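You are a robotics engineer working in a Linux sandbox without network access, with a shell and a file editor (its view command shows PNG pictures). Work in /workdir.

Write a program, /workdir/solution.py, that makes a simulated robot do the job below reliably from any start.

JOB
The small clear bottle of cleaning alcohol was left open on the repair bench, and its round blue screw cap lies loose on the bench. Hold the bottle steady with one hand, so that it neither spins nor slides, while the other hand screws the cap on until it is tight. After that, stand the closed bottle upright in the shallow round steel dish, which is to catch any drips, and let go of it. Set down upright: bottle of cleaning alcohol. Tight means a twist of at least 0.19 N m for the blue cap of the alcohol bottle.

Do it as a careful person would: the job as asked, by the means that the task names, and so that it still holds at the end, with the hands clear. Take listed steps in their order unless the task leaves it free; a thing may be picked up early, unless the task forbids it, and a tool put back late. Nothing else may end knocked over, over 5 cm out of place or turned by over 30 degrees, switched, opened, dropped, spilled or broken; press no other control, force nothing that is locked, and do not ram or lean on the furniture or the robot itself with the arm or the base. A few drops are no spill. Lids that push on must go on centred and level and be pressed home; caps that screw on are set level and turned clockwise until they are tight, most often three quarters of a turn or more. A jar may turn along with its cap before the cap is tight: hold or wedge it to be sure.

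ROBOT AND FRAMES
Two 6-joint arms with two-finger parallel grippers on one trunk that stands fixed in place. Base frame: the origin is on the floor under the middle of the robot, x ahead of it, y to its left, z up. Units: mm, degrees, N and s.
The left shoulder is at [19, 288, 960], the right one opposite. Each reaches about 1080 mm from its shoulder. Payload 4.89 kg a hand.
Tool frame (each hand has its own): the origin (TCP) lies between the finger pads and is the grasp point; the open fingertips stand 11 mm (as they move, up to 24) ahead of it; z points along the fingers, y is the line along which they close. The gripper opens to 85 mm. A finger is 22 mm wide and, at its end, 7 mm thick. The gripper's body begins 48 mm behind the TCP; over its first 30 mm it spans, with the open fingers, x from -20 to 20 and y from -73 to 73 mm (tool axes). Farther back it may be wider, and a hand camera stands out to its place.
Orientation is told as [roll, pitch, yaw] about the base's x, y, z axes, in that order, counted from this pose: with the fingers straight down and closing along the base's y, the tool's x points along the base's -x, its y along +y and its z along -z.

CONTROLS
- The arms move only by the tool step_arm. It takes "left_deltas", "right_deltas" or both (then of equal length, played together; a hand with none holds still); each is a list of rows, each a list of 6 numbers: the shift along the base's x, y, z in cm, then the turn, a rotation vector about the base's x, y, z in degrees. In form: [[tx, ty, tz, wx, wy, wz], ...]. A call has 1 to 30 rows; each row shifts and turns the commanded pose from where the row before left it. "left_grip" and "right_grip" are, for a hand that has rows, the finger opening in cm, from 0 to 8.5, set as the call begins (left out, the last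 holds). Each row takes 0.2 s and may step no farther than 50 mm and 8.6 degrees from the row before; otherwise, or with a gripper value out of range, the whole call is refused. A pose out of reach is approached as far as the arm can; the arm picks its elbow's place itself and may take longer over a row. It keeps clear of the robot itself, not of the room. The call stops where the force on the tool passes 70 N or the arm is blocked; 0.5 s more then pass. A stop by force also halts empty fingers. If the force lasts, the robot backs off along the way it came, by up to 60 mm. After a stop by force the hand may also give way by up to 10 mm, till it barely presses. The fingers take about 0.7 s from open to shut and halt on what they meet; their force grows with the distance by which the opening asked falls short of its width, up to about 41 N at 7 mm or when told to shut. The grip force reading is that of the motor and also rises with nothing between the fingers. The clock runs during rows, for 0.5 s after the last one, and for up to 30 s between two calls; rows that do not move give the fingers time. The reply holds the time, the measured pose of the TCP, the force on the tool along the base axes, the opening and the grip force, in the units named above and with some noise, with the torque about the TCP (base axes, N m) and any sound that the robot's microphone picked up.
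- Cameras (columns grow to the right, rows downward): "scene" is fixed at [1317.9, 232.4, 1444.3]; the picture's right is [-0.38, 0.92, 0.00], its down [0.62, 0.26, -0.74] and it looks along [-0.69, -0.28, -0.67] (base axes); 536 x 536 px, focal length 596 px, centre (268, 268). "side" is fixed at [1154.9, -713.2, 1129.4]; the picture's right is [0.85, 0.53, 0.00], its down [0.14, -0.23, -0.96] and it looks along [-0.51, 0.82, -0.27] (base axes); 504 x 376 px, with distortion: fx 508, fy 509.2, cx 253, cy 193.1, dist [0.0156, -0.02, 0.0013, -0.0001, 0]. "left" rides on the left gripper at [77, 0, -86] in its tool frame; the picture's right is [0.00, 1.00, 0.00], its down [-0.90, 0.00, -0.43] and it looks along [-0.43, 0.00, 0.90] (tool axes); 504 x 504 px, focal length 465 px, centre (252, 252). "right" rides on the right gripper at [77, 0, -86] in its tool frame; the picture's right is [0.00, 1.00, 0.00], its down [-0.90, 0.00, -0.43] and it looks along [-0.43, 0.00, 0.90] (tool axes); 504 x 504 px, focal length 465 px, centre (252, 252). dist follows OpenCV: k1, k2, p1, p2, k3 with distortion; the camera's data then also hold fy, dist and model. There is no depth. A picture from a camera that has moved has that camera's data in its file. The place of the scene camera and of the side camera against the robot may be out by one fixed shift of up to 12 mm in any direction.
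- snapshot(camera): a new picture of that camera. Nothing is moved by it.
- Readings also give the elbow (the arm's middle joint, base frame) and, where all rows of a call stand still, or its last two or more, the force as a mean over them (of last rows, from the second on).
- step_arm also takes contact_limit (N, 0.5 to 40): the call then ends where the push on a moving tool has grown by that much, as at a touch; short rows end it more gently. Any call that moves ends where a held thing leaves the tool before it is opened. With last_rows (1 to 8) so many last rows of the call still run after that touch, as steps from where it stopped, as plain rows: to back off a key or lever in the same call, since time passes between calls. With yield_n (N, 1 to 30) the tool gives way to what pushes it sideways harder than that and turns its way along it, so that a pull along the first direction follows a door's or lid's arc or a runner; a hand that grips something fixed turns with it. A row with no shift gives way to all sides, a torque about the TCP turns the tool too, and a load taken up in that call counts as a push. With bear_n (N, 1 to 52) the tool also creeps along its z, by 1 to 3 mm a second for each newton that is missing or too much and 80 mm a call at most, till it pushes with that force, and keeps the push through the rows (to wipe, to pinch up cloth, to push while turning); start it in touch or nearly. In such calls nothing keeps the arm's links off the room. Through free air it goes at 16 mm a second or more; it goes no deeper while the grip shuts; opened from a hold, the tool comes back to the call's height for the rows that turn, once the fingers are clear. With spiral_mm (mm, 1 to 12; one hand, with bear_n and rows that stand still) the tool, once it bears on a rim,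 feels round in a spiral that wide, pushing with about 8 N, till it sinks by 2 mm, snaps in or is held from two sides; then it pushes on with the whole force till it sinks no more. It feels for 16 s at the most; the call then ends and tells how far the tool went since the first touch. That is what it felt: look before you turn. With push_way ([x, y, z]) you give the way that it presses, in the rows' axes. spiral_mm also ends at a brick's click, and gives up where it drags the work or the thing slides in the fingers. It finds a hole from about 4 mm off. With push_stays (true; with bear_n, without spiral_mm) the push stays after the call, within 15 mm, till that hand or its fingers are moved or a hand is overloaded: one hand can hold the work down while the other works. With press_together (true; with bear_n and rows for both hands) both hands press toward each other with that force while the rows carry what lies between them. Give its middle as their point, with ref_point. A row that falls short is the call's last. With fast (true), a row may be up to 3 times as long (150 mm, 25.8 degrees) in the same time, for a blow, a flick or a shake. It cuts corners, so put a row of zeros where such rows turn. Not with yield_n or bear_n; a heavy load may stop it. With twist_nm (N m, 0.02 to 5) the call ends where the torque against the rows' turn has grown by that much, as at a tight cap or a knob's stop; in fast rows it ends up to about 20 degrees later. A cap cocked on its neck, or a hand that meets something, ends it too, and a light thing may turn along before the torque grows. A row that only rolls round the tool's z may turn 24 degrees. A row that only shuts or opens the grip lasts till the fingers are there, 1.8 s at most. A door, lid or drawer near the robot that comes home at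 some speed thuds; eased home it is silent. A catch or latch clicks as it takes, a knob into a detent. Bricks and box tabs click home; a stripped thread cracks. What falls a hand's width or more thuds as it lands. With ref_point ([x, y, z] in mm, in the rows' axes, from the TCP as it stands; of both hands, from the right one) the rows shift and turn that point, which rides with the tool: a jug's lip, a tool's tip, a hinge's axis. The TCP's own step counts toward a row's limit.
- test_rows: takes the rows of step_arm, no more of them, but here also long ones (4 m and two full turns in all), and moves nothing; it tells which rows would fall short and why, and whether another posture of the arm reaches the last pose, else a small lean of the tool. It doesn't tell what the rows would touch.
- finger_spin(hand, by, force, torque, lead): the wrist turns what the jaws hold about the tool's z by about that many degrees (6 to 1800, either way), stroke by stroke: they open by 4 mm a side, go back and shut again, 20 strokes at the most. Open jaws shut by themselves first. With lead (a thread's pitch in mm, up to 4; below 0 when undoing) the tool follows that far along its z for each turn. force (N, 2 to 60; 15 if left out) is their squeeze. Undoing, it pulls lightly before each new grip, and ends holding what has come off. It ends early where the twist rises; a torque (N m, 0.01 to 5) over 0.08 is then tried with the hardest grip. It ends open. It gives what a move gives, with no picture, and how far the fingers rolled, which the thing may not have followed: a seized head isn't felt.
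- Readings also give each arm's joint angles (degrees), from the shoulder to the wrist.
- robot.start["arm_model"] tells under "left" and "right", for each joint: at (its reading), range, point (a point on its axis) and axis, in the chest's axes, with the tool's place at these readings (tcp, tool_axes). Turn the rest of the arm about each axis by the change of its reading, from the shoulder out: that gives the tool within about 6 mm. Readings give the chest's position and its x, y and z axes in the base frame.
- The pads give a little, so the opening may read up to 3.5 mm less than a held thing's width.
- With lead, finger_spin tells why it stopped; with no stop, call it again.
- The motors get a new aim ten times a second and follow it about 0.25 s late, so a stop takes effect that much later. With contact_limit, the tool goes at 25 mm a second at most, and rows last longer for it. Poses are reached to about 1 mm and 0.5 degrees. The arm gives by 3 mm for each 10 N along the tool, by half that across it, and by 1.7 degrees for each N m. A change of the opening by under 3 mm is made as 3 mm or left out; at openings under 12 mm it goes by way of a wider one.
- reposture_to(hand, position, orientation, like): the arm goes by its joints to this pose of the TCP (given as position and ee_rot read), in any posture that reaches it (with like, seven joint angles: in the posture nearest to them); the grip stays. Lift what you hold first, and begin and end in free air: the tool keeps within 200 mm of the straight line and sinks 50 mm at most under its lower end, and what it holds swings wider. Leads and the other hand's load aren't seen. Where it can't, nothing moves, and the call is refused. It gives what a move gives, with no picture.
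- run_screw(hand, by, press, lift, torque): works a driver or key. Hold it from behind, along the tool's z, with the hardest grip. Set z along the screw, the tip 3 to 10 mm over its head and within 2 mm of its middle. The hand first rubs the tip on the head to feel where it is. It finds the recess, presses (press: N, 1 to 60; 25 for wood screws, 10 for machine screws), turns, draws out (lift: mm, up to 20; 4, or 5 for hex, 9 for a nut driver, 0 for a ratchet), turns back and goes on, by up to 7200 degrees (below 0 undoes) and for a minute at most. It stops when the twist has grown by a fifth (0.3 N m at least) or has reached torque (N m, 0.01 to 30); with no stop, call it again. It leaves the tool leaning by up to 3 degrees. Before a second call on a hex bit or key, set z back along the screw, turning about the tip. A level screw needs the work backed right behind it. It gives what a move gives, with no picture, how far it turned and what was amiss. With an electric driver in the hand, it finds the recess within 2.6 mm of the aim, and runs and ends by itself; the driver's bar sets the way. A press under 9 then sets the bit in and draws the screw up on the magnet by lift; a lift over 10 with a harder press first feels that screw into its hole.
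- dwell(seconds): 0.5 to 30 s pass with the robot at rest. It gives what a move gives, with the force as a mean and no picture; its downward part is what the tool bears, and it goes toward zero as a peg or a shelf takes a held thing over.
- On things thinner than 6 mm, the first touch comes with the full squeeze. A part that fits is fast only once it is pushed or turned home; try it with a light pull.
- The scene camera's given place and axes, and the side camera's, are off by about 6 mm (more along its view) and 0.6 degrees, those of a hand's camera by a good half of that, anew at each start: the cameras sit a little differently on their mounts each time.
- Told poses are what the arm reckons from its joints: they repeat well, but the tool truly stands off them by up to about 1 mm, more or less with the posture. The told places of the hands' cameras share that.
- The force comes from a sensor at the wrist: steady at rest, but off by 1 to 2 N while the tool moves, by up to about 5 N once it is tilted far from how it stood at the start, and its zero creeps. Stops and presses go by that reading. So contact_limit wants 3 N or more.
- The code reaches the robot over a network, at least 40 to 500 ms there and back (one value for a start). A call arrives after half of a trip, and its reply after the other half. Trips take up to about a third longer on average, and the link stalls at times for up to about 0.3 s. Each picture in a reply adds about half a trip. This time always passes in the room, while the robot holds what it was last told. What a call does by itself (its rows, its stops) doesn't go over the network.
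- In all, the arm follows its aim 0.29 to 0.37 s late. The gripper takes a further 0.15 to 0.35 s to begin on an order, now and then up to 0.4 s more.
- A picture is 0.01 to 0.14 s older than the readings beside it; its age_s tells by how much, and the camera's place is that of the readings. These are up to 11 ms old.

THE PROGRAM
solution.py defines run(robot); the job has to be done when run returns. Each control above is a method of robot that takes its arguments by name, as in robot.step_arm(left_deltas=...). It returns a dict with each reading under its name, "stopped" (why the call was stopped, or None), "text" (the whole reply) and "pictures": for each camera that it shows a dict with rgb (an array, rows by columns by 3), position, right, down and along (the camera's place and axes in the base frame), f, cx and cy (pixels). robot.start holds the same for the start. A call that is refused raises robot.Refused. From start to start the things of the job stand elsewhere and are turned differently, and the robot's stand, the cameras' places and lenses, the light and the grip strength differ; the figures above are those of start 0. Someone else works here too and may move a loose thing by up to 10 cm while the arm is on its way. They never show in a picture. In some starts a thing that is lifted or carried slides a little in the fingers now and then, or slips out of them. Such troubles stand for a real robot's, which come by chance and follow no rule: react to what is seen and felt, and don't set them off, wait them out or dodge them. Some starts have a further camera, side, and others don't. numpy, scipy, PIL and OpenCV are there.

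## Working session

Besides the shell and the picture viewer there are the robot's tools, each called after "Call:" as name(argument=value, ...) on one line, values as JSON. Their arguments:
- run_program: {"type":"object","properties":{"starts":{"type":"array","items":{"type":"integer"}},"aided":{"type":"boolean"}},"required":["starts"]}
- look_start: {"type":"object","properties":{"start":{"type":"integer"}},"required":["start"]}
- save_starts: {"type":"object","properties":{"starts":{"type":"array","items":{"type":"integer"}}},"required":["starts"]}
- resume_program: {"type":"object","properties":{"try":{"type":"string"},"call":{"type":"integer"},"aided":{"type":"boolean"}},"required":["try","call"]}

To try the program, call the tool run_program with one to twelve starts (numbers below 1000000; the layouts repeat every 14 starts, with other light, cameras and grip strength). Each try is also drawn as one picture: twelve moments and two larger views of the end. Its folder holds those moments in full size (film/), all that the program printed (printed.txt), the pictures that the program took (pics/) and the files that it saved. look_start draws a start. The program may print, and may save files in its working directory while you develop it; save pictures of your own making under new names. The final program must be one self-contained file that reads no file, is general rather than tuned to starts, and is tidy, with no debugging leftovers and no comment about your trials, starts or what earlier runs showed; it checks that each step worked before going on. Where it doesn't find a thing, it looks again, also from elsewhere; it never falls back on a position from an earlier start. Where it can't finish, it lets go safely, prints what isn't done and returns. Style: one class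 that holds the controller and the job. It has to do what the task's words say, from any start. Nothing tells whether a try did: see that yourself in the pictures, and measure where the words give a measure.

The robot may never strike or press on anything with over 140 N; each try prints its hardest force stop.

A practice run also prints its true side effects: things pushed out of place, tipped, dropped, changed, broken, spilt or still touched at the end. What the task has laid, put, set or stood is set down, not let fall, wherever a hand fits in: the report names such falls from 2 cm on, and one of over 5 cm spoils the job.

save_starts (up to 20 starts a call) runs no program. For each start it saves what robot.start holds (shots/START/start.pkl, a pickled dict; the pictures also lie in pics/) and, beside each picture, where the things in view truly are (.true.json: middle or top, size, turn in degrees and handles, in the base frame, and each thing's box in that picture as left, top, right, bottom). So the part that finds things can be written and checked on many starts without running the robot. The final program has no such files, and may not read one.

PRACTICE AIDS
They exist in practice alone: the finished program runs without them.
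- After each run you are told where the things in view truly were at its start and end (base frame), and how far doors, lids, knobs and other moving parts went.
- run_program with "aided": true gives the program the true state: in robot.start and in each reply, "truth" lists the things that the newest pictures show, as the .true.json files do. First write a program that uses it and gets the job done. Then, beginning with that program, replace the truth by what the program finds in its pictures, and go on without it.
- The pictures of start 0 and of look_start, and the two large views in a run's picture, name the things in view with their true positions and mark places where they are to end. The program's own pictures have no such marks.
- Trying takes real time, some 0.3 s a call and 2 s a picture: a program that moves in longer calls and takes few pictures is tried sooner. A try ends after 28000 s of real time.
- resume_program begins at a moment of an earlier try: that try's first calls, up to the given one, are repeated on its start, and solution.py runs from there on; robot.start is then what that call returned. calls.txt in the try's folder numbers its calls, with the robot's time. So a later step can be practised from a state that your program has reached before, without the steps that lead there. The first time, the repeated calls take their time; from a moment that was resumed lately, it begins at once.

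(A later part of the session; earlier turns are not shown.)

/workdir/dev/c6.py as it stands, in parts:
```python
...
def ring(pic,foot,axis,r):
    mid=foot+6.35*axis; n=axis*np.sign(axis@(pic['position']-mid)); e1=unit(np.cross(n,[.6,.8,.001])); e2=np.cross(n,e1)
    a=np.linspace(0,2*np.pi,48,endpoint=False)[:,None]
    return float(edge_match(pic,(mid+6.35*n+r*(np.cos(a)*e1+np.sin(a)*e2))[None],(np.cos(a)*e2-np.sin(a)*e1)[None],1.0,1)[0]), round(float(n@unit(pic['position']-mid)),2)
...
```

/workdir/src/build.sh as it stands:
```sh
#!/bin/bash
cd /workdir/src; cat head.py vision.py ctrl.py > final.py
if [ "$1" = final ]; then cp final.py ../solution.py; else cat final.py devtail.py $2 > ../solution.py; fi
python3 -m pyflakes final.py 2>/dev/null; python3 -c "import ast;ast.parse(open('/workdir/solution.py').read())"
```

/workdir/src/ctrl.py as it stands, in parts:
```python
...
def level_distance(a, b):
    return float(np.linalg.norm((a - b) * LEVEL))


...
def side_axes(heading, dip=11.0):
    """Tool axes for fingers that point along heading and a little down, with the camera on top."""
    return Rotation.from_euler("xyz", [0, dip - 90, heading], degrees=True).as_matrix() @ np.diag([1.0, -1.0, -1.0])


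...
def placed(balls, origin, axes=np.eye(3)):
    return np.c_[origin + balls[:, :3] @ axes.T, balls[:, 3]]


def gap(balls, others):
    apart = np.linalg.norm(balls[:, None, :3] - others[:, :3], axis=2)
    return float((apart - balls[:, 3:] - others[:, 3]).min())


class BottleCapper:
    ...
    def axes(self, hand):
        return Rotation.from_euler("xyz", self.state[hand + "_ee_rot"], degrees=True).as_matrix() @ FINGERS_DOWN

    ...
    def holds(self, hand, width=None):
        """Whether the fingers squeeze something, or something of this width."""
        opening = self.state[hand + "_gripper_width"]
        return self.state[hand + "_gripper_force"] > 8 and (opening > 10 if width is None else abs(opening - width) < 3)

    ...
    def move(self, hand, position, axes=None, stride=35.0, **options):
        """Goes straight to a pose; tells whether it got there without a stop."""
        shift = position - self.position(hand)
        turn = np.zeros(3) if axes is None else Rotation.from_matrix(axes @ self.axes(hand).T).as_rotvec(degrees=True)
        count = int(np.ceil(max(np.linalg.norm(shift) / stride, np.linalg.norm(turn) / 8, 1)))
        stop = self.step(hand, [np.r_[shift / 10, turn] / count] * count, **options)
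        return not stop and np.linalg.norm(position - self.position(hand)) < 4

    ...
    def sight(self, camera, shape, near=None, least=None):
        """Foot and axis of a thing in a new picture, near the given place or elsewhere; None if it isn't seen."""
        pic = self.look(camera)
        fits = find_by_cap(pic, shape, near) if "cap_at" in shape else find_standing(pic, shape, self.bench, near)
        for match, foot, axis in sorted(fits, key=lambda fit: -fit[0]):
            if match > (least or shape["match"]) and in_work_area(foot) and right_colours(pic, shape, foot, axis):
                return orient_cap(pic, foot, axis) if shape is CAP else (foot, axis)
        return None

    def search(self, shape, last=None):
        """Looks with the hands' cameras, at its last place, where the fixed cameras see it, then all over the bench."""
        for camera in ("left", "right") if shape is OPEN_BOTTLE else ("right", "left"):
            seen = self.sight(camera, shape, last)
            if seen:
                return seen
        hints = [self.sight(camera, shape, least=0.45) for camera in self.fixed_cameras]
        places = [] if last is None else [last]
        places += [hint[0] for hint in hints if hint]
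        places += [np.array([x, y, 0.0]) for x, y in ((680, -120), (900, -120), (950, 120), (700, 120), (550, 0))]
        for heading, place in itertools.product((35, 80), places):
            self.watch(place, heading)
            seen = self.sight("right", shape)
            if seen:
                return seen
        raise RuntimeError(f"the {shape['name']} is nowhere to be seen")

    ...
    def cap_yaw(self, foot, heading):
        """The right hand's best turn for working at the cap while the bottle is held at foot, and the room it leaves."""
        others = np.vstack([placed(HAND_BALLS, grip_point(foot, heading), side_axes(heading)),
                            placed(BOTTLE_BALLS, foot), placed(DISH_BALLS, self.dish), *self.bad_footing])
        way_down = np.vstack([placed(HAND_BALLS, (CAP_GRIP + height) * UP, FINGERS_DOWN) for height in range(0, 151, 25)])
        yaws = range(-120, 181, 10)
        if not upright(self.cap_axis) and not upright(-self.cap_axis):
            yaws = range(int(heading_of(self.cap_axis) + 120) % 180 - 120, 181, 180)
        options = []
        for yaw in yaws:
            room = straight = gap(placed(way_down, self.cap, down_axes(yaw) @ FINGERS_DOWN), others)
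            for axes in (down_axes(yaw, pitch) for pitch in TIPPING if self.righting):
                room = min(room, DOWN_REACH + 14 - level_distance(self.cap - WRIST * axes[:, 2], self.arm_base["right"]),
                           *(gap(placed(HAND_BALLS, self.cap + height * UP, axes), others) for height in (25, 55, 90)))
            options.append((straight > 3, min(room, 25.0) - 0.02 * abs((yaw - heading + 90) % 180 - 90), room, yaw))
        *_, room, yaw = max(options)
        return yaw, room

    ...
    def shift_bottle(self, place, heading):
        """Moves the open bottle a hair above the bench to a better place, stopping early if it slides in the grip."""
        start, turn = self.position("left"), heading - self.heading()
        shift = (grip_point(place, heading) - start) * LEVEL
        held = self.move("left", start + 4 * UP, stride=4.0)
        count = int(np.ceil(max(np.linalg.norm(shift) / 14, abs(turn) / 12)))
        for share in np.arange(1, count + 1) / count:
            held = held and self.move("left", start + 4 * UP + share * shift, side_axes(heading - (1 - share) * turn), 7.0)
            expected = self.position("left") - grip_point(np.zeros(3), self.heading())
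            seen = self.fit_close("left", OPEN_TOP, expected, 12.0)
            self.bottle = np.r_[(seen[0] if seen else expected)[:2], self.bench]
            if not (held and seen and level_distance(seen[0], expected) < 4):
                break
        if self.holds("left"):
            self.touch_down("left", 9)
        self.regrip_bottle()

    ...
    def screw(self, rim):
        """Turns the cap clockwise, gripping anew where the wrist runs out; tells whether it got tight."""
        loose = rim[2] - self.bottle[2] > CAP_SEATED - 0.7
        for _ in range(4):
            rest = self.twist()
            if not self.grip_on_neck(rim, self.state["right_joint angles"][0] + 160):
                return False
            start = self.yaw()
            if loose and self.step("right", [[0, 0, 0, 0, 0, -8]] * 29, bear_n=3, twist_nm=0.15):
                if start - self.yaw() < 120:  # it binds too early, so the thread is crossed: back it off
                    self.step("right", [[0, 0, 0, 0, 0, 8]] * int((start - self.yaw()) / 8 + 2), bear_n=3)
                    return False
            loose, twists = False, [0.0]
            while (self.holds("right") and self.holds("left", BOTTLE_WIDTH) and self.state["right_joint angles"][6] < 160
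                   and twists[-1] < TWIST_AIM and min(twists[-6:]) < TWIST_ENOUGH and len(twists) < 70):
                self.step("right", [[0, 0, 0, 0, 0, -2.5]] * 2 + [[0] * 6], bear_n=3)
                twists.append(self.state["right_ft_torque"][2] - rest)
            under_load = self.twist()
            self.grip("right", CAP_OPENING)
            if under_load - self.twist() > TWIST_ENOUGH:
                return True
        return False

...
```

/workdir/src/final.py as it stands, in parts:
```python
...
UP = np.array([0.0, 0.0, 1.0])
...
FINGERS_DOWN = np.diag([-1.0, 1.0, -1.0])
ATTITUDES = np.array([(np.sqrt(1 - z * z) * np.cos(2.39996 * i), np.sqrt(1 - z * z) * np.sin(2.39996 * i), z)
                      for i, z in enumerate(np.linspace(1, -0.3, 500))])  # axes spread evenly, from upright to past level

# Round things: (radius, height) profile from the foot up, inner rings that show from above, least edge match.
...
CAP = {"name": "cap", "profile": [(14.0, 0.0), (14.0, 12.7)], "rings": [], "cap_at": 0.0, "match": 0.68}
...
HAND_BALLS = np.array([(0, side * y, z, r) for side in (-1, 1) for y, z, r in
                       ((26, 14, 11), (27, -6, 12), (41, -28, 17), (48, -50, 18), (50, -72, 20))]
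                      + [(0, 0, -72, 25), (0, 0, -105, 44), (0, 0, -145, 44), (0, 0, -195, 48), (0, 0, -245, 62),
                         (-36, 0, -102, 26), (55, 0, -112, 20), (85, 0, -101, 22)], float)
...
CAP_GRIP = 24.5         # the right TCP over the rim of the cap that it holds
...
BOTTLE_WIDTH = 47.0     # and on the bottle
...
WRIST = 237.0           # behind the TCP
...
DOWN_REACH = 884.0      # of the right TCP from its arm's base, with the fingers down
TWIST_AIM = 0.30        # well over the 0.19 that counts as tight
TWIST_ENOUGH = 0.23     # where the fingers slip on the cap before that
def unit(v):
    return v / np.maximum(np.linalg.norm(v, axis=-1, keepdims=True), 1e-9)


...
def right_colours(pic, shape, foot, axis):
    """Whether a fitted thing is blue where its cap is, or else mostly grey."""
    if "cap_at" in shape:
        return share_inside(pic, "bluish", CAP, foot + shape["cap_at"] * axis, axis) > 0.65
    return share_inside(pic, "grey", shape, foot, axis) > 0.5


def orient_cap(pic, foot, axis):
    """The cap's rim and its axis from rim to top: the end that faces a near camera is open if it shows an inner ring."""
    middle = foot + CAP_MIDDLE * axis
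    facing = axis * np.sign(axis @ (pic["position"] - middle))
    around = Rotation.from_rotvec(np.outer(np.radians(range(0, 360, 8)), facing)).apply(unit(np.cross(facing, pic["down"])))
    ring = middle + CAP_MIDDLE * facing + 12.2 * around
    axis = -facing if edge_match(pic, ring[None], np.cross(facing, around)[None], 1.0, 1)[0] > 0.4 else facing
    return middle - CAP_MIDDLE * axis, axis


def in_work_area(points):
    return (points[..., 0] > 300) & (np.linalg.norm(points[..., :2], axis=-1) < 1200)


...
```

```bash
cd /workdir/src; python3 - <<'E'
s=open('ctrl.py').read()
def rep(a,b):
    global s
    assert s.count(a)==1,(s.count(a),a)
    s=s.replace(a,b)
rep('''        """Foot and axis of a thing in a new picture, near the given place or elsewhere; None if it isn't seen."""
''','''        """Foot and axis of a thing on the bench in a new picture, near the given place or elsewhere; else None."""
''')
rep('''            if match > (least or shape["match"]) and in_work_area(foot) and right_colours(pic, shape, foot, axis):
                return orient_cap(pic, foot, axis) if shape is CAP else (foot, axis)
''','''            doubt = max(0.1 * np.linalg.norm(foot - pic["position"]), 40.0)
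            on_bench = in_work_area(foot) and (self.bench is None or abs(foot[2] - self.bench) < doubt)
            if match > (least or shape["match"]) and on_bench and right_colours(pic, shape, foot, axis):
                return orient_cap(pic, foot, axis) if shape is CAP else (foot, axis)
''')
rep('is nowhere to be seen")','is nowhere to be seen on the bench")')
rep('''        """Looks with the hands' cameras, at its last place, where the fixed cameras see it, then all over the bench."""''','''        """Looks with the hands' cameras: at its last place, where the fixed cameras see it, all over the bench."""''')
rep('''        """The right hand's best turn for working at the cap while the bottle is held at foot, and the room it leaves."""''','''        """The right hand's best turn for working at the cap with the bottle held at foot, and the room it leaves."""''')
rep('''        way_down = np.vstack([placed(HAND_BALLS, (CAP_GRIP + height) * UP, FINGERS_DOWN) for height in range(0, 151, 25)])
''','''        way_down = np.vstack([placed(HAND_BALLS, height * UP, FINGERS_DOWN) for height in range(25, 176, 25)])
''')
rep('''                room = min(room, DOWN_REACH + 14 - level_distance(self.cap - WRIST * axes[:, 2], self.arm_base["right"]),
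                           *(gap(placed(HAND_BALLS, self.cap + height * UP, axes), others) for height in (25, 55, 90)))
''','''                spare = DOWN_REACH + 14 - level_distance(self.cap - WRIST * axes[:, 2], self.arm_base["right"])
                hand = np.vstack([placed(HAND_BALLS, self.cap + height * UP, axes) for height in (25, 55, 90)])
                room = min(room, spare, gap(hand, others))
''')
rep('''            held = held and self.move("left", start + 4 * UP + share * shift, side_axes(heading - (1 - share) * turn), 7.0)
''','''            axes = side_axes(heading - (1 - share) * turn)
            held = held and self.move("left", start + 4 * UP + share * shift, axes, stride=7.0)
''')
rep('''            while (self.holds("right") and self.holds("left", BOTTLE_WIDTH) and self.state["right_joint angles"][6] < 160
                   and twists[-1] < TWIST_AIM and min(twists[-6:]) < TWIST_ENOUGH and len(twists) < 70):
''','''            while (self.holds("right") and self.holds("left", BOTTLE_WIDTH) and len(twists) < 70
                   and self.state["right_joint angles"][6] < 160
                   and twists[-1] < TWIST_AIM and min(twists[-6:]) < TWIST_ENOUGH):
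''')
s=s.lstrip('\n'); s='\n\n'+s
open('ctrl.py','w').write(s)
v=open('vision.py').read()
v=v.replace('''    """The cap's rim and its axis from rim to top: the end that faces a near camera is open if it shows an inner ring."""''','''    """The cap's rim and its axis from rim to top; the end that faces the camera is open if it shows an inner ring."""''')
v=v.replace('''    around = Rotation.from_rotvec(np.outer(np.radians(range(0, 360, 8)), facing)).apply(unit(np.cross(facing, pic["down"])))
''','''    turns = Rotation.from_rotvec(np.outer(np.radians(range(0, 360, 8)), facing))
    around = turns.apply(unit(np.cross(facing, pic["down"])))
''')
open('vision.py','w').write(v)
h=open('head.py').read()
h=h.replace('''ATTITUDES = np.array([(np.sqrt(1 - z * z) * np.cos(2.39996 * i), np.sqrt(1 - z * z) * np.sin(2.39996 * i), z)
                      for i, z in enumerate(np.linspace(1, -0.3, 500))])  # axes spread evenly, from upright to past level
''','''
# Axes spread evenly along a golden-angle spiral, from upright to past level.
ATTITUDES = np.array([(np.sqrt(1 - z * z) * np.cos(2.39996 * i), np.sqrt(1 - z * z) * np.sin(2.39996 * i), z)
                      for i, z in enumerate(np.linspace(1, -0.3, 500))])
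''')
open('head.py','w').write(h)
E
./build.sh dev; awk 'length>120{print FILENAME": "FNR": "length}' final.py; sed -n 62,72p final.py
```

```text
DOWN_REACH = 884.0      # of the right TCP from its arm's base, with the fingers down
TWIST_AIM = 0.30        # well over the 0.19 that counts as tight
TWIST_ENOUGH = 0.23     # where the fingers slip on the cap before that


def unit(v):
    return v / np.maximum(np.linalg.norm(v, axis=-1, keepdims=True), 1e-9)


def project(pic, points):
    """Pixels (..., 2) of base-frame points."""
```

Call:
run_program(starts=[42,43,44,45,46,47,48,49,50,51,52,53])

```text
start 42: the program ran to its end; ended at 154 s after 97 calls; force stops 0; side effects: none; picture: runs/017_start42/film.png
truly, at the start (base frame, mm): bottle of cleaning alcohol middle [828.0, -79.0, 810.0], turned 68.0 degrees; steel screw dish middle [992.0, 13.0, 772.0], turned 59.0 degrees; white cotton wipe middle [644.0, -243.0, 760.0], its own corners [[608.0, -204.0, 760.0], [609.0, -275.0, 760.0], [679.0, -282.0, 760.0], [678.0, -211.0, 760.0]], 100% lying open; blue cap of the alcohol bottle middle [760.0, -130.0, 766.0], turned -90.0 degrees
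truly, at the end (base frame, mm): bottle of cleaning alcohol middle [992.0, 12.0, 814.0], turned 82.0 degrees; steel screw dish middle [992.0, 13.0, 772.0], turned 59.0 degrees; blue cap of the alcohol bottle middle [992.0, 12.0, 860.0], turned 108.0 degrees; brown power board middle [900.0, -230.0, 773.0], turned -82.0 degrees; white diffuser plate middle [1025.0, 305.0, 761.0], turned 0.0 degrees; small drawer marked FEET middle [1188.0, -190.0, 967.0], slid to 0.0 (shut 0.0, open 110.0); small drawer marked RESISTORS middle [1188.0, -78.0, 967.0], slid to 0.0 (shut 0.0, open 110.0); glass rinsing cup middle [1070.0, -230.0, 785.0], turned -90.0 degrees; small drawer marked LENSES middle [1188.0, -190.0, 911.0], slid to 0.0 (shut 0.0, open 110.0); small drawer marked FUSES middle [1188.0, -78.0, 911.0], slid to 0.0 (shut 0.0, open 110.0); brown capacitor middle [1172.0, -78.0, 853.0], turned 0.0 degrees; small drawer marked CAPS 400V middle [1188.0, -78.0, 855.0], slid to 0.0 (shut 0.0, open 110.0); small drawer marked SCREWS middle [1188.0, -78.0, 799.0], slid to 0.0 (shut 0.0, open 110.0); small drawer marked SPACERS middle [1188.0, -190.0, 855.0], slid to 0.0 (shut 0.0, open 110.0); small parts cabinet middle [1195.0, -190.0, 884.0], turned -90.0 degrees; white cotton wipe middle [644.0, -243.0, 760.0], its own corners [[608.0, -204.0, 760.0], [609.0, -275.0, 760.0], [679.0, -282.0, 760.0], [678.0, -211.0, 760.0]], 100% lying open
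truly, parts that move: small drawer marked SCREWS slides from 0 (shut) to 110 (open) mm: 0 at the start, 0 to 0 on the way, 0 at the end; small drawer marked CAPS 400V slides from 0 (shut) to 110 (open) mm: 0 at the start, 0 to 0 on the way, 0 at the end; small drawer marked FUSES slides from 0 (shut) to 110 (open) mm: 0 at the start, 0 to 0 on the way, 0 at the end; small drawer marked RESISTORS slides from 0 (shut) to 110 (open) mm: 0 at the start, 0 to 0 on the way, 0 at the end; small drawer marked CLIPS slides from 0 (shut) to 110 (open) mm: 0 at the start, 0 to 0 on the way, 0 at the end; small drawer marked SPACERS slides from 0 (shut) to 110 (open) mm: 0 at the start, 0 to 0 on the way, 0 at the end; small drawer marked FEET slides from 0 (shut) to 110 (open) mm: 0 at the start, 0 to 0 on the way, 0 at the end; small drawer marked CAPS 35V slides from 0 (shut) to 110 (open) mm: 0 at the start, 0 to 0 on the way, 0 at the end
Done: the cap is tight and the bottle stands in the dish.

start 43: the program ran to its end; ended at 107 s after 78 calls; force stops 0; side effects: none; picture: runs/017_start43/film.png
truly, at the start (base frame, mm): bottle of cleaning alcohol middle [723.0, -55.0, 810.0], turned 10.0 degrees; steel screw dish middle [957.0, -70.0, 772.0], turned 68.0 degrees; white cotton wipe middle [644.0, -243.0, 760.0], its own corners [[608.0, -204.0, 760.0], [609.0, -275.0, 760.0], [679.0, -282.0, 760.0], [678.0, -211.0, 760.0]], 100% lying open; blue cap of the alcohol bottle middle [670.0, -162.0, 766.0], turned -90.0 degrees; brown power board middle [810.0, -262.0, 773.0], turned -82.0 degrees
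truly, at the end (base frame, mm): bottle of cleaning alcohol middle [962.0, -68.0, 814.0], turned 22.0 degrees; steel screw dish middle [957.0, -70.0, 772.0], turned 68.0 degrees; blue cap of the alcohol bottle middle [962.0, -68.0, 860.0], turned 33.0 degrees; brown power board middle [810.0, -262.0, 773.0], turned -82.0 degrees; glass rinsing cup middle [980.0, -262.0, 785.0], turned -90.0 degrees; white diffuser plate middle [935.0, 273.0, 761.0], turned 0.0 degrees; white cotton wipe middle [644.0, -243.0, 760.0], its own corners [[608.0, -204.0, 760.0], [609.0, -275.0, 760.0], [679.0, -282.0, 760.0], [678.0, -211.0, 760.0]], 100% lying open; brown capacitor middle [1172.0, -78.0, 853.0], turned 0.0 degrees; small drawer marked CAPS 400V middle [1188.0, -78.0, 855.0], slid to 0.0 (shut 0.0, open 110.0); small drawer marked SCREWS middle [1188.0, -78.0, 799.0], slid to 0.0 (shut 0.0, open 110.0); small drawer marked FUSES middle [1188.0, -78.0, 911.0], slid to 0.0 (shut 0.0, open 110.0); small drawer marked LENSES middle [1188.0, -190.0, 911.0], slid to 0.0 (shut 0.0, open 110.0); small drawer marked CELLS middle [1188.0, -302.0, 911.0], slid to 0.0 (shut 0.0, open 110.0); small drawer marked SPACERS middle [1188.0, -190.0, 855.0], slid to 0.0 (shut 0.0, open 110.0); small drawer marked DUDS middle [1188.0, -302.0, 855.0], slid to 0.0 (shut 0.0, open 110.0); small drawer marked CLIPS middle [1188.0, -190.0, 799.0], slid to 0.0 (shut 0.0, open 110.0)
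truly, parts that move: small drawer marked SPACERS slides from 0 (shut) to 110 (open) mm: 0 at the start, 0 to 0 on the way, 0 at the end; small drawer marked CLIPS slides from 0 (shut) to 110 (open) mm: 0 at the start, 0 to 0 on the way, 0 at the end; small drawer marked CAPS 35V slides from 0 (shut) to 110 (open) mm: 0 at the start, 0 to 0 on the way, 0 at the end; small drawer marked SCREWS slides from 0 (shut) to 110 (open) mm: 0 at the start, 0 to 0 on the way, 0 at the end; small drawer marked LENSES slides from 0 (shut) to 110 (open) mm: 0 at the start, 0 to 0 on the way, 0 at the end; small drawer marked FUSES slides from 0 (shut) to 110 (open) mm: 0 at the start, 0 to 0 on the way, 0 at the end; small drawer marked CAPS 400V slides from 0 (shut) to 110 (open) mm: 0 at the start, 0 to 0 on the way, 0 at the end; small drawer marked DUDS slides from 0 (shut) to 110 (open) mm: 0 at the start, 0 to 0 on the way, 0 at the end
Done: the cap is tight and the bottle stands in the dish.

start 44: the program ran to its end; ended at 163 s after 116 calls; force stops 0; side effects: none; picture: runs/017_start44/film.png
truly, at the start (base frame, mm): bottle of cleaning alcohol middle [920.0, -41.0, 810.0], turned 40.0 degrees; steel screw dish middle [1020.0, 83.0, 772.0], turned -23.0 degrees; white cotton wipe middle [644.0, -193.0, 760.0], its own corners [[608.0, -154.0, 760.0], [609.0, -225.0, 760.0], [679.0, -232.0, 760.0], [678.0, -161.0, 760.0]], 100% lying open; blue cap of the alcohol bottle middle [756.0, -80.0, 766.0], turned -90.0 degrees
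truly, at the end (base frame, mm): bottle of cleaning alcohol middle [1019.0, 85.0, 814.0], turned 85.0 degrees; steel screw dish middle [1020.0, 83.0, 772.0], turned -23.0 degrees; blue cap of the alcohol bottle middle [1019.0, 85.0, 860.0], turned 116.0 degrees; white diffuser plate middle [1021.0, 355.0, 761.0], turned 0.0 degrees; brown power board middle [896.0, -180.0, 773.0], turned -82.0 degrees; brown capacitor middle [1172.0, -28.0, 853.0], turned 0.0 degrees; small drawer marked FEET middle [1188.0, -140.0, 967.0], slid to 0.0 (shut 0.0, open 110.0); small drawer marked RESISTORS middle [1188.0, -28.0, 967.0], slid to 0.0 (shut 0.0, open 110.0); small drawer marked CAPS 400V middle [1188.0, -28.0, 855.0], slid to 0.0 (shut 0.0, open 110.0); small drawer marked SCREWS middle [1188.0, -28.0, 799.0], slid to 0.0 (shut 0.0, open 110.0); glass rinsing cup middle [1066.0, -180.0, 785.0], turned -90.0 degrees; small drawer marked FUSES middle [1188.0, -28.0, 911.0], slid to 0.0 (shut 0.0, open 110.0); small drawer marked LENSES middle [1188.0, -140.0, 911.0], slid to 0.0 (shut 0.0, open 110.0); small drawer marked SALVAGE middle [1188.0, -252.0, 967.0], slid to 0.0 (shut 0.0, open 110.0); small drawer marked SPACERS middle [1188.0, -140.0, 855.0], slid to 0.0 (shut 0.0, open 110.0); small drawer marked CELLS middle [1188.0, -252.0, 911.0], slid to 0.0 (shut 0.0, open 110.0)
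truly, parts that move: small drawer marked FUSES slides from 0 (shut) to 110 (open) mm: 0 at the start, 0 to 0 on the way, 0 at the end; small drawer marked RESISTORS slides from 0 (shut) to 110 (open) mm: 0 at the start, 0 to 0 on the way, 0 at the end; small drawer marked CAPS 400V slides from 0 (shut) to 110 (open) mm: 0 at the start, 0 to 0 on the way, 0 at the end; small drawer marked SCREWS slides from 0 (shut) to 110 (open) mm: 0 at the start, 0 to 0 on the way, 0 at the end; small drawer marked LENSES slides from 0 (shut) to 110 (open) mm: 0 at the start, 0 to 0 on the way, 0 at the end; small drawer marked FEET slides from 0 (shut) to 110 (open) mm: 0 at the start, 0 to 0 on the way, 0 at the end; small drawer marked SPACERS slides from 0 (shut) to 110 (open) mm: 0 at the start, 0 to 0 on the way, 0 at the end; small drawer marked CLIPS slides from 0 (shut) to 110 (open) mm: 0 at the start, 0 to 0 on the way, 0 at the end
Done: the cap is tight and the bottle stands in the dish.

start 45: the program ran to its end; ended at 124 s after 79 calls; force stops 0; side effects: none; picture: runs/017_start45/film.png
truly, at the start (base frame, mm): bottle of cleaning alcohol middle [737.0, 147.0, 810.0], turned -65.0 degrees; steel screw dish middle [940.0, 76.0, 772.0], turned -22.0 degrees; white cotton wipe middle [644.0, -193.0, 760.0], its own corners [[608.0, -154.0, 760.0], [609.0, -225.0, 760.0], [679.0, -232.0, 760.0], [678.0, -161.0, 760.0]], 100% lying open; blue cap of the alcohol bottle middle [670.0, -42.0, 766.0], turned -90.0 degrees; brown power board middle [810.0, -142.0, 773.0], turned -82.0 degrees
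truly, at the end (base frame, mm): bottle of cleaning alcohol middle [940.0, 75.0, 814.0], turned -65.0 degrees; steel screw dish middle [940.0, 76.0, 772.0], turned -22.0 degrees; blue cap of the alcohol bottle middle [940.0, 75.0, 860.0], turned -5.0 degrees; brown power board middle [810.0, -142.0, 773.0], turned -82.0 degrees; white diffuser plate middle [935.0, 393.0, 761.0], turned 0.0 degrees; glass rinsing cup middle [980.0, -142.0, 785.0], turned -90.0 degrees; white cotton wipe middle [644.0, -193.0, 760.0], its own corners [[608.0, -154.0, 760.0], [609.0, -225.0, 760.0], [679.0, -232.0, 760.0], [678.0, -161.0, 760.0]], 100% lying open; small drawer marked FUSES middle [1188.0, -28.0, 911.0], slid to 0.0 (shut 0.0, open 110.0); small drawer marked LENSES middle [1188.0, -140.0, 911.0], slid to 0.0 (shut 0.0, open 110.0); small drawer marked CAPS 400V middle [1188.0, -28.0, 855.0], slid to 0.0 (shut 0.0, open 110.0); small drawer marked SCREWS middle [1188.0, -28.0, 799.0], slid to 0.0 (shut 0.0, open 110.0); small drawer marked SPACERS middle [1188.0, -140.0, 855.0], slid to 0.0 (shut 0.0, open 110.0); small parts cabinet middle [1195.0, -140.0, 884.0], turned -90.0 degrees; small drawer marked CLIPS middle [1188.0, -140.0, 799.0], slid to 0.0 (shut 0.0, open 110.0)
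truly, parts that move: top drawer of the chest slides from 0 (shut) to 380 (open) mm: 0 at the start, 0 to 0 on the way, 0 at the end; small drawer marked SCREWS slides from 0 (shut) to 110 (open) mm: 0 at the start, 0 to 0 on the way, 0 at the end; small drawer marked CLIPS slides from 0 (shut) to 110 (open) mm: 0 at the start, 0 to 0 on the way, 0 at the end; small drawer marked FUSES slides from 0 (shut) to 110 (open) mm: 0 at the start, 0 to 0 on the way, 0 at the end; small drawer marked CAPS 400V slides from 0 (shut) to 110 (open) mm: 0 at the start, 0 to 0 on the way, 0 at the end; small drawer marked SPACERS slides from 0 (shut) to 110 (open) mm: 0 at the start, 0 to 0 on the way, 0 at the end; small drawer marked DUDS slides from 0 (shut) to 110 (open) mm: 0 at the start, 0 to 0 on the way, 0 at the end; small drawer marked CAPS 35V slides from 0 (shut) to 110 (open) mm: 0 at the start, 0 to 0 on the way, 0 at the end
Done: the cap is tight and the bottle stands in the dish.

start 46: the program ran to its end; ended at 146 s after 107 calls; force stops 0; side effects: none; picture: runs/017_start46/film.png
truly, at the start (base frame, mm): bottle of cleaning alcohol middle [676.0, 75.0, 810.0], turned 59.0 degrees; steel screw dish middle [974.0, 104.0, 772.0], turned 68.0 degrees; white cotton wipe middle [594.0, -143.0, 760.0], its own corners [[558.0, -104.0, 760.0], [559.0, -175.0, 760.0], [629.0, -182.0, 760.0], [628.0, -111.0, 760.0]], 100% lying open; brown power board middle [728.0, -130.0, 773.0], turned -82.0 degrees; white diffuser plate middle [853.0, 405.0, 761.0], turned 0.0 degrees; blue cap of the alcohol bottle middle [588.0, -30.0, 766.0], turned -90.0 degrees; glass rinsing cup middle [898.0, -130.0, 785.0], turned -90.0 degrees
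truly, at the end (base frame, mm): bottle of cleaning alcohol middle [976.0, 102.0, 814.0], turned 60.0 degrees; steel screw dish middle [974.0, 104.0, 772.0], turned 68.0 degrees; blue cap of the alcohol bottle middle [977.0, 102.0, 860.0], turned 21.0 degrees; glass rinsing cup middle [898.0, -130.0, 785.0], turned -90.0 degrees; white diffuser plate middle [853.0, 405.0, 761.0], turned 0.0 degrees; small drawer marked FEET middle [1138.0, -90.0, 967.0], slid to 0.0 (shut 0.0, open 110.0); small drawer marked RESISTORS middle [1138.0, 22.0, 967.0], slid to 0.0 (shut 0.0, open 110.0); brown capacitor middle [1122.0, 22.0, 853.0], turned 0.0 degrees; small drawer marked LENSES middle [1138.0, -90.0, 911.0], slid to 0.0 (shut 0.0, open 110.0); intact glass fuse middle [1128.0, 22.0, 903.0], turned 0.0 degrees; small drawer marked CAPS 400V middle [1138.0, 22.0, 855.0], slid to 0.0 (shut 0.0, open 110.0); brown power board middle [728.0, -130.0, 773.0], turned -82.0 degrees; small drawer marked SCREWS middle [1138.0, 22.0, 799.0], slid to 0.0 (shut 0.0, open 110.0); small drawer marked FUSES middle [1138.0, 22.0, 911.0], slid to 0.0 (shut 0.0, open 110.0); small drawer marked SALVAGE middle [1138.0, -202.0, 967.0], slid to 0.0 (shut 0.0, open 110.0); small drawer marked SPACERS middle [1138.0, -90.0, 855.0], slid to 0.0 (shut 0.0, open 110.0)
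truly, parts that move: small drawer marked FEET slides from 0 (shut) to 110 (open) mm: 0 at the start, 0 to 0 on the way, 0 at the end; small drawer marked RESISTORS slides from 0 (shut) to 110 (open) mm: 0 at the start, 0 to 0 on the way, 0 at the end; small drawer marked LENSES slides from 0 (shut) to 110 (open) mm: 0 at the start, 0 to 0 on the way, 0 at the end; small drawer marked FUSES slides from 0 (shut) to 110 (open) mm: 0 at the start, 0 to 0 on the way, 0 at the end; small drawer marked SALVAGE slides from 0 (shut) to 110 (open) mm: 0 at the start, 0 to 0 on the way, 0 at the end; small drawer marked SPACERS slides from 0 (shut) to 110 (open) mm: 0 at the start, 0 to 0 on the way, 0 at the end; small drawer marked CELLS slides from 0 (shut) to 110 (open) mm: 0 at the start, 0 to 0 on the way, 0 at the end; small drawer marked CAPS 400V slides from 0 (shut) to 110 (open) mm: 0 at the start, 0 to 0 on the way, 0 at the end
Done: the cap is tight and the bottle stands in the dish.

start 47: the program ran to its end; ended at 112 s after 81 calls; force stops 0; side effects: none; picture: runs/017_start47/film.png
truly, at the start (base frame, mm): bottle of cleaning alcohol middle [688.0, 134.0, 810.0], turned -85.0 degrees; steel screw dish middle [875.0, 107.0, 772.0], turned 17.0 degrees; white cotton wipe middle [644.0, -143.0, 760.0], its own corners [[608.0, -104.0, 760.0], [609.0, -175.0, 760.0], [679.0, -182.0, 760.0], [678.0, -111.0, 760.0]], 100% lying open; blue cap of the alcohol bottle middle [670.0, 2.0, 766.0], turned -90.0 degrees; brown power board middle [810.0, -98.0, 773.0], turned -82.0 degrees; glass rinsing cup middle [980.0, -98.0, 785.0], turned -90.0 degrees
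truly, at the end (base frame, mm): bottle of cleaning alcohol middle [878.0, 108.0, 814.0], turned -82.0 degrees; steel screw dish middle [875.0, 107.0, 772.0], turned 17.0 degrees; blue cap of the alcohol bottle middle [878.0, 108.0, 860.0], turned 5.0 degrees; brown power board middle [810.0, -98.0, 773.0], turned -82.0 degrees; white cotton wipe middle [644.0, -143.0, 760.0], its own corners [[608.0, -104.0, 760.0], [609.0, -175.0, 760.0], [679.0, -182.0, 760.0], [678.0, -111.0, 760.0]], 100% lying open; glass rinsing cup middle [980.0, -98.0, 785.0], turned -90.0 degrees; white diffuser plate middle [935.0, 437.0, 761.0], turned 0.0 degrees; small drawer marked CAPS 400V middle [1188.0, 22.0, 855.0], slid to 0.0 (shut 0.0, open 110.0)
truly, parts that move: small drawer marked CAPS 400V slides from 0 (shut) to 110 (open) mm: 0 at the start, 0 to 0 on the way, 0 at the end; small drawer marked SCREWS slides from 0 (shut) to 110 (open) mm: 0 at the start, 0 to 0 on the way, 0 at the end; small drawer marked SPACERS slides from 0 (shut) to 110 (open) mm: 0 at the start, 0 to 0 on the way, 0 at the end; small drawer marked CLIPS slides from 0 (shut) to 110 (open) mm: 0 at the start, 0 to 0 on the way, 0 at the end; small drawer marked DUDS slides from 0 (shut) to 110 (open) mm: 0 at the start, 0 to 0 on the way, 0 at the end; small drawer marked CAPS 35V slides from 0 (shut) to 110 (open) mm: 0 at the start, 0 to 0 on the way, 0 at the end
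Done: the cap is tight and the bottle stands in the dish.

start 48: the program ran to its end; ended at 146 s after 108 calls; force stops 0; side effects: none; picture: runs/017_start48/film.png
truly, at the start (base frame, mm): bottle of cleaning alcohol middle [716.0, 16.0, 810.0], turned -157.0 degrees; steel screw dish middle [930.0, 19.0, 772.0], turned 72.0 degrees; white cotton wipe middle [644.0, -193.0, 760.0], its own corners [[608.0, -154.0, 760.0], [609.0, -225.0, 760.0], [680.0, -232.0, 760.0], [678.0, -161.0, 760.0]], 100% lying open; blue cap of the alcohol bottle middle [638.0, -80.0, 766.0], turned -90.0 degrees; white diffuser plate middle [903.0, 355.0, 761.0], turned 0.0 degrees; brown power board middle [778.0, -180.0, 773.0], turned -82.0 degrees
truly, at the end (base frame, mm): bottle of cleaning alcohol middle [932.0, 21.0, 814.0], turned -154.0 degrees; steel screw dish middle [930.0, 19.0, 772.0], turned 72.0 degrees; blue cap of the alcohol bottle middle [932.0, 21.0, 860.0], turned 49.0 degrees; brown power board middle [778.0, -180.0, 773.0], turned -82.0 degrees; glass rinsing cup middle [948.0, -180.0, 785.0], turned -90.0 degrees; white diffuser plate middle [903.0, 355.0, 761.0], turned 0.0 degrees; white cotton wipe middle [644.0, -193.0, 760.0], its own corners [[608.0, -154.0, 760.0], [609.0, -225.0, 760.0], [680.0, -232.0, 760.0], [678.0, -161.0, 760.0]], 100% lying open; brown capacitor middle [1164.0, 0.0, 853.0], turned 0.0 degrees; small drawer marked FEET middle [1188.0, -140.0, 967.0], slid to 0.0 (shut 0.0, open 110.0); brown capacitor middle [1172.0, -28.0, 853.0], turned 0.0 degrees; small drawer marked CAPS 400V middle [1188.0, -28.0, 855.0], slid to 0.0 (shut 0.0, open 110.0); small drawer marked LENSES middle [1188.0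, -140.0, 911.0], slid to 0.0 (shut 0.0, open 110.0); small drawer marked SALVAGE middle [1188.0, -252.0, 967.0], slid to 0.0 (shut 0.0, open 110.0); small drawer marked SCREWS middle [1188.0, -28.0, 799.0], slid to 0.0 (shut 0.0, open 110.0); small drawer marked FUSES middle [1188.0, -28.0, 911.0], slid to 0.0 (shut 0.0, open 110.0); small drawer marked SPACERS middle [1188.0, -140.0, 855.0], slid to 0.0 (shut 0.0, open 110.0)
truly, parts that move: small drawer marked FEET slides from 0 (shut) to 110 (open) mm: 0 at the start, 0 to 0 on the way, 0 at the end; small drawer marked LENSES slides from 0 (shut) to 110 (open) mm: 0 at the start, 0 to 0 on the way, 0 at the end; small drawer marked SALVAGE slides from 0 (shut) to 110 (open) mm: 0 at the start, 0 to 0 on the way, 0 at the end; small drawer marked CLIPS slides from 0 (shut) to 110 (open) mm: 0 at the start, 0 to 0 on the way, 0 at the end; small drawer marked FUSES slides from 0 (shut) to 110 (open) mm: 0 at the start, 0 to 0 on the way, 0 at the end; small drawer marked CAPS 400V slides from 0 (shut) to 110 (open) mm: 0 at the start, 0 to 0 on the way, 0 at the end; small drawer marked SPACERS slides from 0 (shut) to 110 (open) mm: 0 at the start, 0 to 0 on the way, 0 at the end; small drawer marked DUDS slides from 0 (shut) to 110 (open) mm: 0 at the start, 0 to 0 on the way, 0 at the end
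Done: the cap is tight and the bottle stands in the dish.

start 49: the program ran to its end; ended at 128 s after 85 calls; force stops 0; side effects: none; picture: runs/017_start49/film.png
truly, at the start (base frame, mm): bottle of cleaning alcohol middle [740.0, 139.0, 810.0], turned 120.0 degrees; steel screw dish middle [979.0, 94.0, 772.0], turned 69.0 degrees; white cotton wipe middle [644.0, -143.0, 760.0], its own corners [[608.0, -104.0, 760.0], [609.0, -175.0, 760.0], [679.0, -182.0, 760.0], [678.0, -111.0, 760.0]], 100% lying open; brown power board middle [810.0, -61.0, 773.0], turned -82.0 degrees; blue cap of the alcohol bottle middle [670.0, 39.0, 766.0], turned -90.0 degrees; white diffuser plate middle [935.0, 474.0, 761.0], turned 0.0 degrees; glass rinsing cup middle [980.0, -61.0, 785.0], turned -90.0 degrees
truly, at the end (base frame, mm): bottle of cleaning alcohol middle [979.0, 93.0, 814.0], turned 123.0 degrees; steel screw dish middle [979.0, 94.0, 772.0], turned 69.0 degrees; blue cap of the alcohol bottle middle [979.0, 93.0, 860.0], turned 56.0 degrees; brown power board middle [810.0, -61.0, 773.0], turned -82.0 degrees; glass rinsing cup middle [980.0, -61.0, 785.0], turned -90.0 degrees; brown capacitor middle [1164.0, 50.0, 853.0], turned 0.0 degrees; small drawer marked FEET middle [1188.0, -90.0, 967.0], slid to 0.0 (shut 0.0, open 110.0); brown capacitor middle [1172.0, 22.0, 853.0], turned 0.0 degrees; small drawer marked RESISTORS middle [1188.0, 22.0, 967.0], slid to 0.0 (shut 0.0, open 110.0); small drawer marked LENSES middle [1188.0, -90.0, 911.0], slid to 0.0 (shut 0.0, open 110.0); small drawer marked CAPS 400V middle [1188.0, 22.0, 855.0], slid to 0.0 (shut 0.0, open 110.0); small drawer marked SCREWS middle [1188.0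, 22.0, 799.0], slid to 0.0 (shut 0.0, open 110.0); small drawer marked FUSES middle [1188.0, 22.0, 911.0], slid to 0.0 (shut 0.0, open 110.0); small drawer marked SALVAGE middle [1188.0, -202.0, 967.0], slid to 0.0 (shut 0.0, open 110.0); white diffuser plate middle [935.0, 474.0, 761.0], turned 0.0 degrees; white cotton wipe middle [644.0, -143.0, 760.0], its own corners [[608.0, -104.0, 760.0], [609.0, -175.0, 760.0], [679.0, -182.0, 760.0], [678.0, -111.0, 760.0]], 100% lying open
truly, parts that move: small drawer marked FEET slides from 0 (shut) to 110 (open) mm: 0 at the start, 0 to 0 on the way, 0 at the end; small drawer marked RESISTORS slides from 0 (shut) to 110 (open) mm: 0 at the start, 0 to 0 on the way, 0 at the end; small drawer marked SALVAGE slides from 0 (shut) to 110 (open) mm: 0 at the start, 0 to 0 on the way, 0 at the end; small drawer marked FUSES slides from 0 (shut) to 110 (open) mm: 0 at the start, 0 to 0 on the way, 0 at the end; small drawer marked SPACERS slides from 0 (shut) to 110 (open) mm: 0 at the start, 0 to 0 on the way, 0 at the end; small drawer marked CAPS 400V slides from 0 (shut) to 110 (open) mm: 0 at the start, 0 to 0 on the way, 0 at the end; small drawer marked CLIPS slides from 0 (shut) to 110 (open) mm: 0 at the start, 0 to 0 on the way, 0 at the end; small drawer marked SCREWS slides from 0 (shut) to 110 (open) mm: 0 at the start, 0 to 0 on the way, 0 at the end
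Done: the cap is tight and the bottle stands in the dish.

start 50: the program ran to its end; ended at 118 s after 80 calls; force stops 0; side effects: none; picture: runs/017_start50/film.png
truly, at the start (base frame, mm): bottle of cleaning alcohol middle [718.0, 94.0, 810.0], turned -72.0 degrees; steel screw dish middle [836.0, 53.0, 772.0], turned 79.0 degrees; white cotton wipe middle [644.0, -243.0, 760.0], its own corners [[608.0, -204.0, 760.0], [609.0, -275.0, 760.0], [679.0, -282.0, 760.0], [678.0, -211.0, 760.0]], 100% lying open; brown power board middle [810.0, -175.0, 773.0], turned -82.0 degrees; blue cap of the alcohol bottle middle [670.0, -75.0, 766.0], turned -90.0 degrees; white diffuser plate middle [935.0, 360.0, 761.0], turned 0.0 degrees; glass rinsing cup middle [980.0, -175.0, 785.0], turned -90.0 degrees
truly, at the end (base frame, mm): bottle of cleaning alcohol middle [835.0, 54.0, 814.0], turned -71.0 degrees; steel screw dish middle [836.0, 53.0, 772.0], turned 79.0 degrees; blue cap of the alcohol bottle middle [835.0, 54.0, 860.0], turned 12.0 degrees; brown power board middle [810.0, -175.0, 773.0], turned -82.0 degrees; white cotton wipe middle [644.0, -243.0, 760.0], its own corners [[608.0, -204.0, 760.0], [609.0, -275.0, 760.0], [679.0, -282.0, 760.0], [678.0, -211.0, 760.0]], 100% lying open; white diffuser plate middle [935.0, 360.0, 761.0], turned 0.0 degrees; glass rinsing cup middle [980.0, -175.0, 785.0], turned -90.0 degrees
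truly, parts that move: top drawer of the chest slides from 0 (shut) to 380 (open) mm: 0 at the start, 0 to 0 on the way, 0 at the end; small drawer marked CAPS 400V slides from 0 (shut) to 110 (open) mm: 0 at the start, 0 to 0 on the way, 0 at the end; small drawer marked SCREWS slides from 0 (shut) to 110 (open) mm: 0 at the start, 0 to 0 on the way, 0 at the end; small drawer marked SPACERS slides from 0 (shut) to 110 (open) mm: 0 at the start, 0 to 0 on the way, 0 at the end; small drawer marked CLIPS slides from 0 (shut) to 110 (open) mm: 0 at the start, 0 to 0 on the way, 0 at the end
Done: the cap is tight and the bottle stands in the dish.

start 51: the program ran to its end; ended at 117 s after 79 calls; force stops 0; side effects: none; picture: runs/017_start51/film.png
truly, at the start (base frame, mm): bottle of cleaning alcohol middle [786.0, 71.0, 810.0], turned -22.0 degrees; steel screw dish middle [1026.0, 181.0, 772.0], turned -97.0 degrees; white cotton wipe middle [694.0, -143.0, 760.0], its own corners [[658.0, -104.0, 760.0], [659.0, -175.0, 760.0], [729.0, -182.0, 760.0], [728.0, -111.0, 760.0]], 100% lying open; blue cap of the alcohol bottle middle [720.0, 29.0, 766.0], turned -90.0 degrees; brown power board middle [860.0, -71.0, 773.0], turned -82.0 degrees
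truly, at the end (base frame, mm): bottle of cleaning alcohol middle [1027.0, 184.0, 814.0], turned 25.0 degrees; steel screw dish middle [1026.0, 181.0, 772.0], turned -97.0 degrees; blue cap of the alcohol bottle middle [1027.0, 184.0, 860.0], turned 111.0 degrees; white diffuser plate middle [985.0, 464.0, 761.0], turned 0.0 degrees; brown power board middle [860.0, -71.0, 773.0], turned -82.0 degrees; glass rinsing cup middle [1030.0, -71.0, 785.0], turned -90.0 degrees; white cotton wipe middle [694.0, -143.0, 760.0], its own corners [[658.0, -104.0, 760.0], [659.0, -175.0, 760.0], [729.0, -182.0, 760.0], [728.0, -111.0, 760.0]], 100% lying open; small drawer marked CAPS 400V middle [1238.0, 22.0, 855.0], slid to 0.0 (shut 0.0, open 110.0); small drawer marked SCREWS middle [1238.0, 22.0, 799.0], slid to 0.0 (shut 0.0, open 110.0); small drawer marked FUSES middle [1238.0, 22.0, 911.0], slid to 0.0 (shut 0.0, open 110.0); small drawer marked RESISTORS middle [1238.0, 22.0, 967.0], slid to 0.0 (shut 0.0, open 110.0); small drawer marked FEET middle [1238.0, -90.0, 967.0], slid to 0.0 (shut 0.0, open 110.0); small drawer marked LENSES middle [1238.0, -90.0, 911.0], slid to 0.0 (shut 0.0, open 110.0); small drawer marked SPACERS middle [1238.0, -90.0, 855.0], slid to 0.0 (shut 0.0, open 110.0); small drawer marked SALVAGE middle [1238.0, -202.0, 967.0], slid to 0.0 (shut 0.0, open 110.0)
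truly, parts that move: small drawer marked RESISTORS slides from 0 (shut) to 110 (open) mm: 0 at the start, 0 to 0 on the way, 0 at the end; small drawer marked FEET slides from 0 (shut) to 110 (open) mm: 0 at the start, 0 to 0 on the way, 0 at the end; small drawer marked FUSES slides from 0 (shut) to 110 (open) mm: 0 at the start, 0 to 0 on the way, 0 at the end; small drawer marked LENSES slides from 0 (shut) to 110 (open) mm: 0 at the start, 0 to 0 on the way, 0 at the end; small drawer marked CAPS 400V slides from 0 (shut) to 110 (open) mm: 0 at the start, 0 to 0 on the way, 0 at the end; small drawer marked SPACERS slides from 0 (shut) to 110 (open) mm: 0 at the start, 0 to 0 on the way, 0 at the end; small drawer marked SALVAGE slides from 0 (shut) to 110 (open) mm: 0 at the start, 0 to 0 on the way, 0 at the end; small drawer marked SCREWS slides from 0 (shut) to 110 (open) mm: 0 at the start, 0 to 0 on the way, 0 at the end
Done: the cap is tight and the bottle stands in the dish.

start 52: the program ran to its end; ended at 121 s after 81 calls; force stops 0; side effects: none; picture: runs/017_start52/film.png
truly, at the start (base frame, mm): bottle of cleaning alcohol middle [785.0, 50.0, 810.0], turned -160.0 degrees; steel screw dish middle [918.0, -51.0, 772.0], turned 32.0 degrees; white cotton wipe middle [644.0, -243.0, 760.0], its own corners [[608.0, -204.0, 760.0], [609.0, -275.0, 760.0], [679.0, -282.0, 760.0], [678.0, -211.0, 760.0]], 100% lying open; blue cap of the alcohol bottle middle [712.0, -130.0, 766.0], turned -90.0 degrees; brown power board middle [852.0, -230.0, 773.0], turned -82.0 degrees
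truly, at the end (base frame, mm): bottle of cleaning alcohol middle [923.0, -50.0, 814.0], turned -162.0 degrees; steel screw dish middle [918.0, -51.0, 772.0], turned 32.0 degrees; blue cap of the alcohol bottle middle [923.0, -50.0, 860.0], turned 7.0 degrees; brown power board middle [852.0, -230.0, 773.0], turned -82.0 degrees; white cotton wipe middle [644.0, -243.0, 760.0], its own corners [[608.0, -204.0, 760.0], [609.0, -275.0, 760.0], [679.0, -282.0, 760.0], [678.0, -211.0, 760.0]], 100% lying open; glass rinsing cup middle [1022.0, -230.0, 785.0], turned -90.0 degrees; white diffuser plate middle [977.0, 305.0, 761.0], turned 0.0 degrees; brown capacitor middle [1164.0, -50.0, 853.0], turned 0.0 degrees; brown capacitor middle [1172.0, -78.0, 853.0], turned 0.0 degrees; small drawer marked CAPS 400V middle [1188.0, -78.0, 855.0], slid to 0.0 (shut 0.0, open 110.0); small drawer marked SCREWS middle [1188.0, -78.0, 799.0], slid to 0.0 (shut 0.0, open 110.0); small drawer marked FUSES middle [1188.0, -78.0, 911.0], slid to 0.0 (shut 0.0, open 110.0); small drawer marked LENSES middle [1188.0, -190.0, 911.0], slid to 0.0 (shut 0.0, open 110.0); small drawer marked SPACERS middle [1188.0, -190.0, 855.0], slid to 0.0 (shut 0.0, open 110.0); small drawer marked DUDS middle [1188.0, -302.0, 855.0], slid to 0.0 (shut 0.0, open 110.0); small drawer marked CLIPS middle [1188.0, -190.0, 799.0], slid to 0.0 (shut 0.0, open 110.0)
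truly, parts that move: small drawer marked SCREWS slides from 0 (shut) to 110 (open) mm: 0 at the start, 0 to 0 on the way, 0 at the end; small drawer marked CAPS 400V slides from 0 (shut) to 110 (open) mm: 0 at the start, 0 to 0 on the way, 0 at the end; small drawer marked SPACERS slides from 0 (shut) to 110 (open) mm: 0 at the start, 0 to 0 on the way, 0 at the end; small drawer marked CLIPS slides from 0 (shut) to 110 (open) mm: 0 at the start, 0 to 0 on the way, 0 at the end; small drawer marked FUSES slides from 0 (shut) to 110 (open) mm: 0 at the start, 0 to 0 on the way, 0 at the end; small drawer marked DUDS slides from 0 (shut) to 110 (open) mm: 0 at the start, 0 to 0 on the way, 0 at the end; small drawer marked LENSES slides from 0 (shut) to 110 (open) mm: 0 at the start, 0 to 0 on the way, 0 at the end
Done: the cap is tight and the bottle stands in the dish.

start 53: the program ran to its end; ended at 146 s after 95 calls; force stops 0; side effects: none; picture: runs/017_start53/film.png
truly, at the start (base frame, mm): bottle of cleaning alcohol middle [835.0, 65.0, 810.0], turned 71.0 degrees; steel screw dish middle [965.0, 25.0, 772.0], turned 88.0 degrees; white cotton wipe middle [694.0, -193.0, 760.0], its own corners [[658.0, -154.0, 760.0], [659.0, -225.0, 760.0], [729.0, -232.0, 760.0], [728.0, -161.0, 760.0]], 100% lying open; blue cap of the alcohol bottle middle [761.0, -80.0, 766.0], turned -90.0 degrees; brown power board middle [901.0, -180.0, 773.0], turned -82.0 degrees
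truly, at the end (base frame, mm): bottle of cleaning alcohol middle [962.0, 26.0, 814.0], turned 79.0 degrees; steel screw dish middle [965.0, 25.0, 772.0], turned 88.0 degrees; blue cap of the alcohol bottle middle [962.0, 26.0, 860.0], turned -15.0 degrees; brown power board middle [901.0, -180.0, 773.0], turned -82.0 degrees; white cotton wipe middle [694.0, -193.0, 760.0], its own corners [[658.0, -154.0, 760.0], [659.0, -225.0, 760.0], [729.0, -232.0, 760.0], [728.0, -161.0, 760.0]], 100% lying open; glass rinsing cup middle [1071.0, -180.0, 785.0], turned -90.0 degrees; white diffuser plate middle [1026.0, 355.0, 761.0], turned 0.0 degrees; brown capacitor middle [1214.0, 0.0, 853.0], turned 0.0 degrees; small drawer marked CAPS 400V middle [1238.0, -28.0, 855.0], slid to 0.0 (shut 0.0, open 110.0); small drawer marked SCREWS middle [1238.0, -28.0, 799.0], slid to 0.0 (shut 0.0, open 110.0); small drawer marked FUSES middle [1238.0, -28.0, 911.0], slid to 0.0 (shut 0.0, open 110.0); small drawer marked CELLS middle [1238.0, -252.0, 911.0], slid to 0.0 (shut 0.0, open 110.0); small drawer marked SPACERS middle [1238.0, -140.0, 855.0], slid to 0.0 (shut 0.0, open 110.0); small parts cabinet middle [1245.0, -140.0, 884.0], turned -90.0 degrees; small drawer marked DUDS middle [1238.0, -252.0, 855.0], slid to 0.0 (shut 0.0, open 110.0)
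truly, parts that move: small drawer marked SCREWS slides from 0 (shut) to 110 (open) mm: 0 at the start, 0 to 0 on the way, 0 at the end; small drawer marked CAPS 400V slides from 0 (shut) to 110 (open) mm: 0 at the start, 0 to 0 on the way, 0 at the end; small drawer marked CELLS slides from 0 (shut) to 110 (open) mm: 0 at the start, 0 to 0 on the way, 0 at the end; small drawer marked DUDS slides from 0 (shut) to 110 (open) mm: 0 at the start, 0 to 0 on the way, 0 at the end; small drawer marked FUSES slides from 0 (shut) to 110 (open) mm: 0 at the start, 0 to 0 on the way, 0 at the end; small drawer marked SPACERS slides from 0 (shut) to 110 (open) mm: 0 at the start, 0 to 0 on the way, 0 at the end; small drawer marked CLIPS slides from 0 (shut) to 110 (open) mm: 0 at the start, 0 to 0 on the way, 0 at the end; small drawer marked CAPS 35V slides from 0 (shut) to 110 (open) mm: 0 at the start, 0 to 0 on the way, 0 at the end
Done: the cap is tight and the bottle stands in the dish.
```

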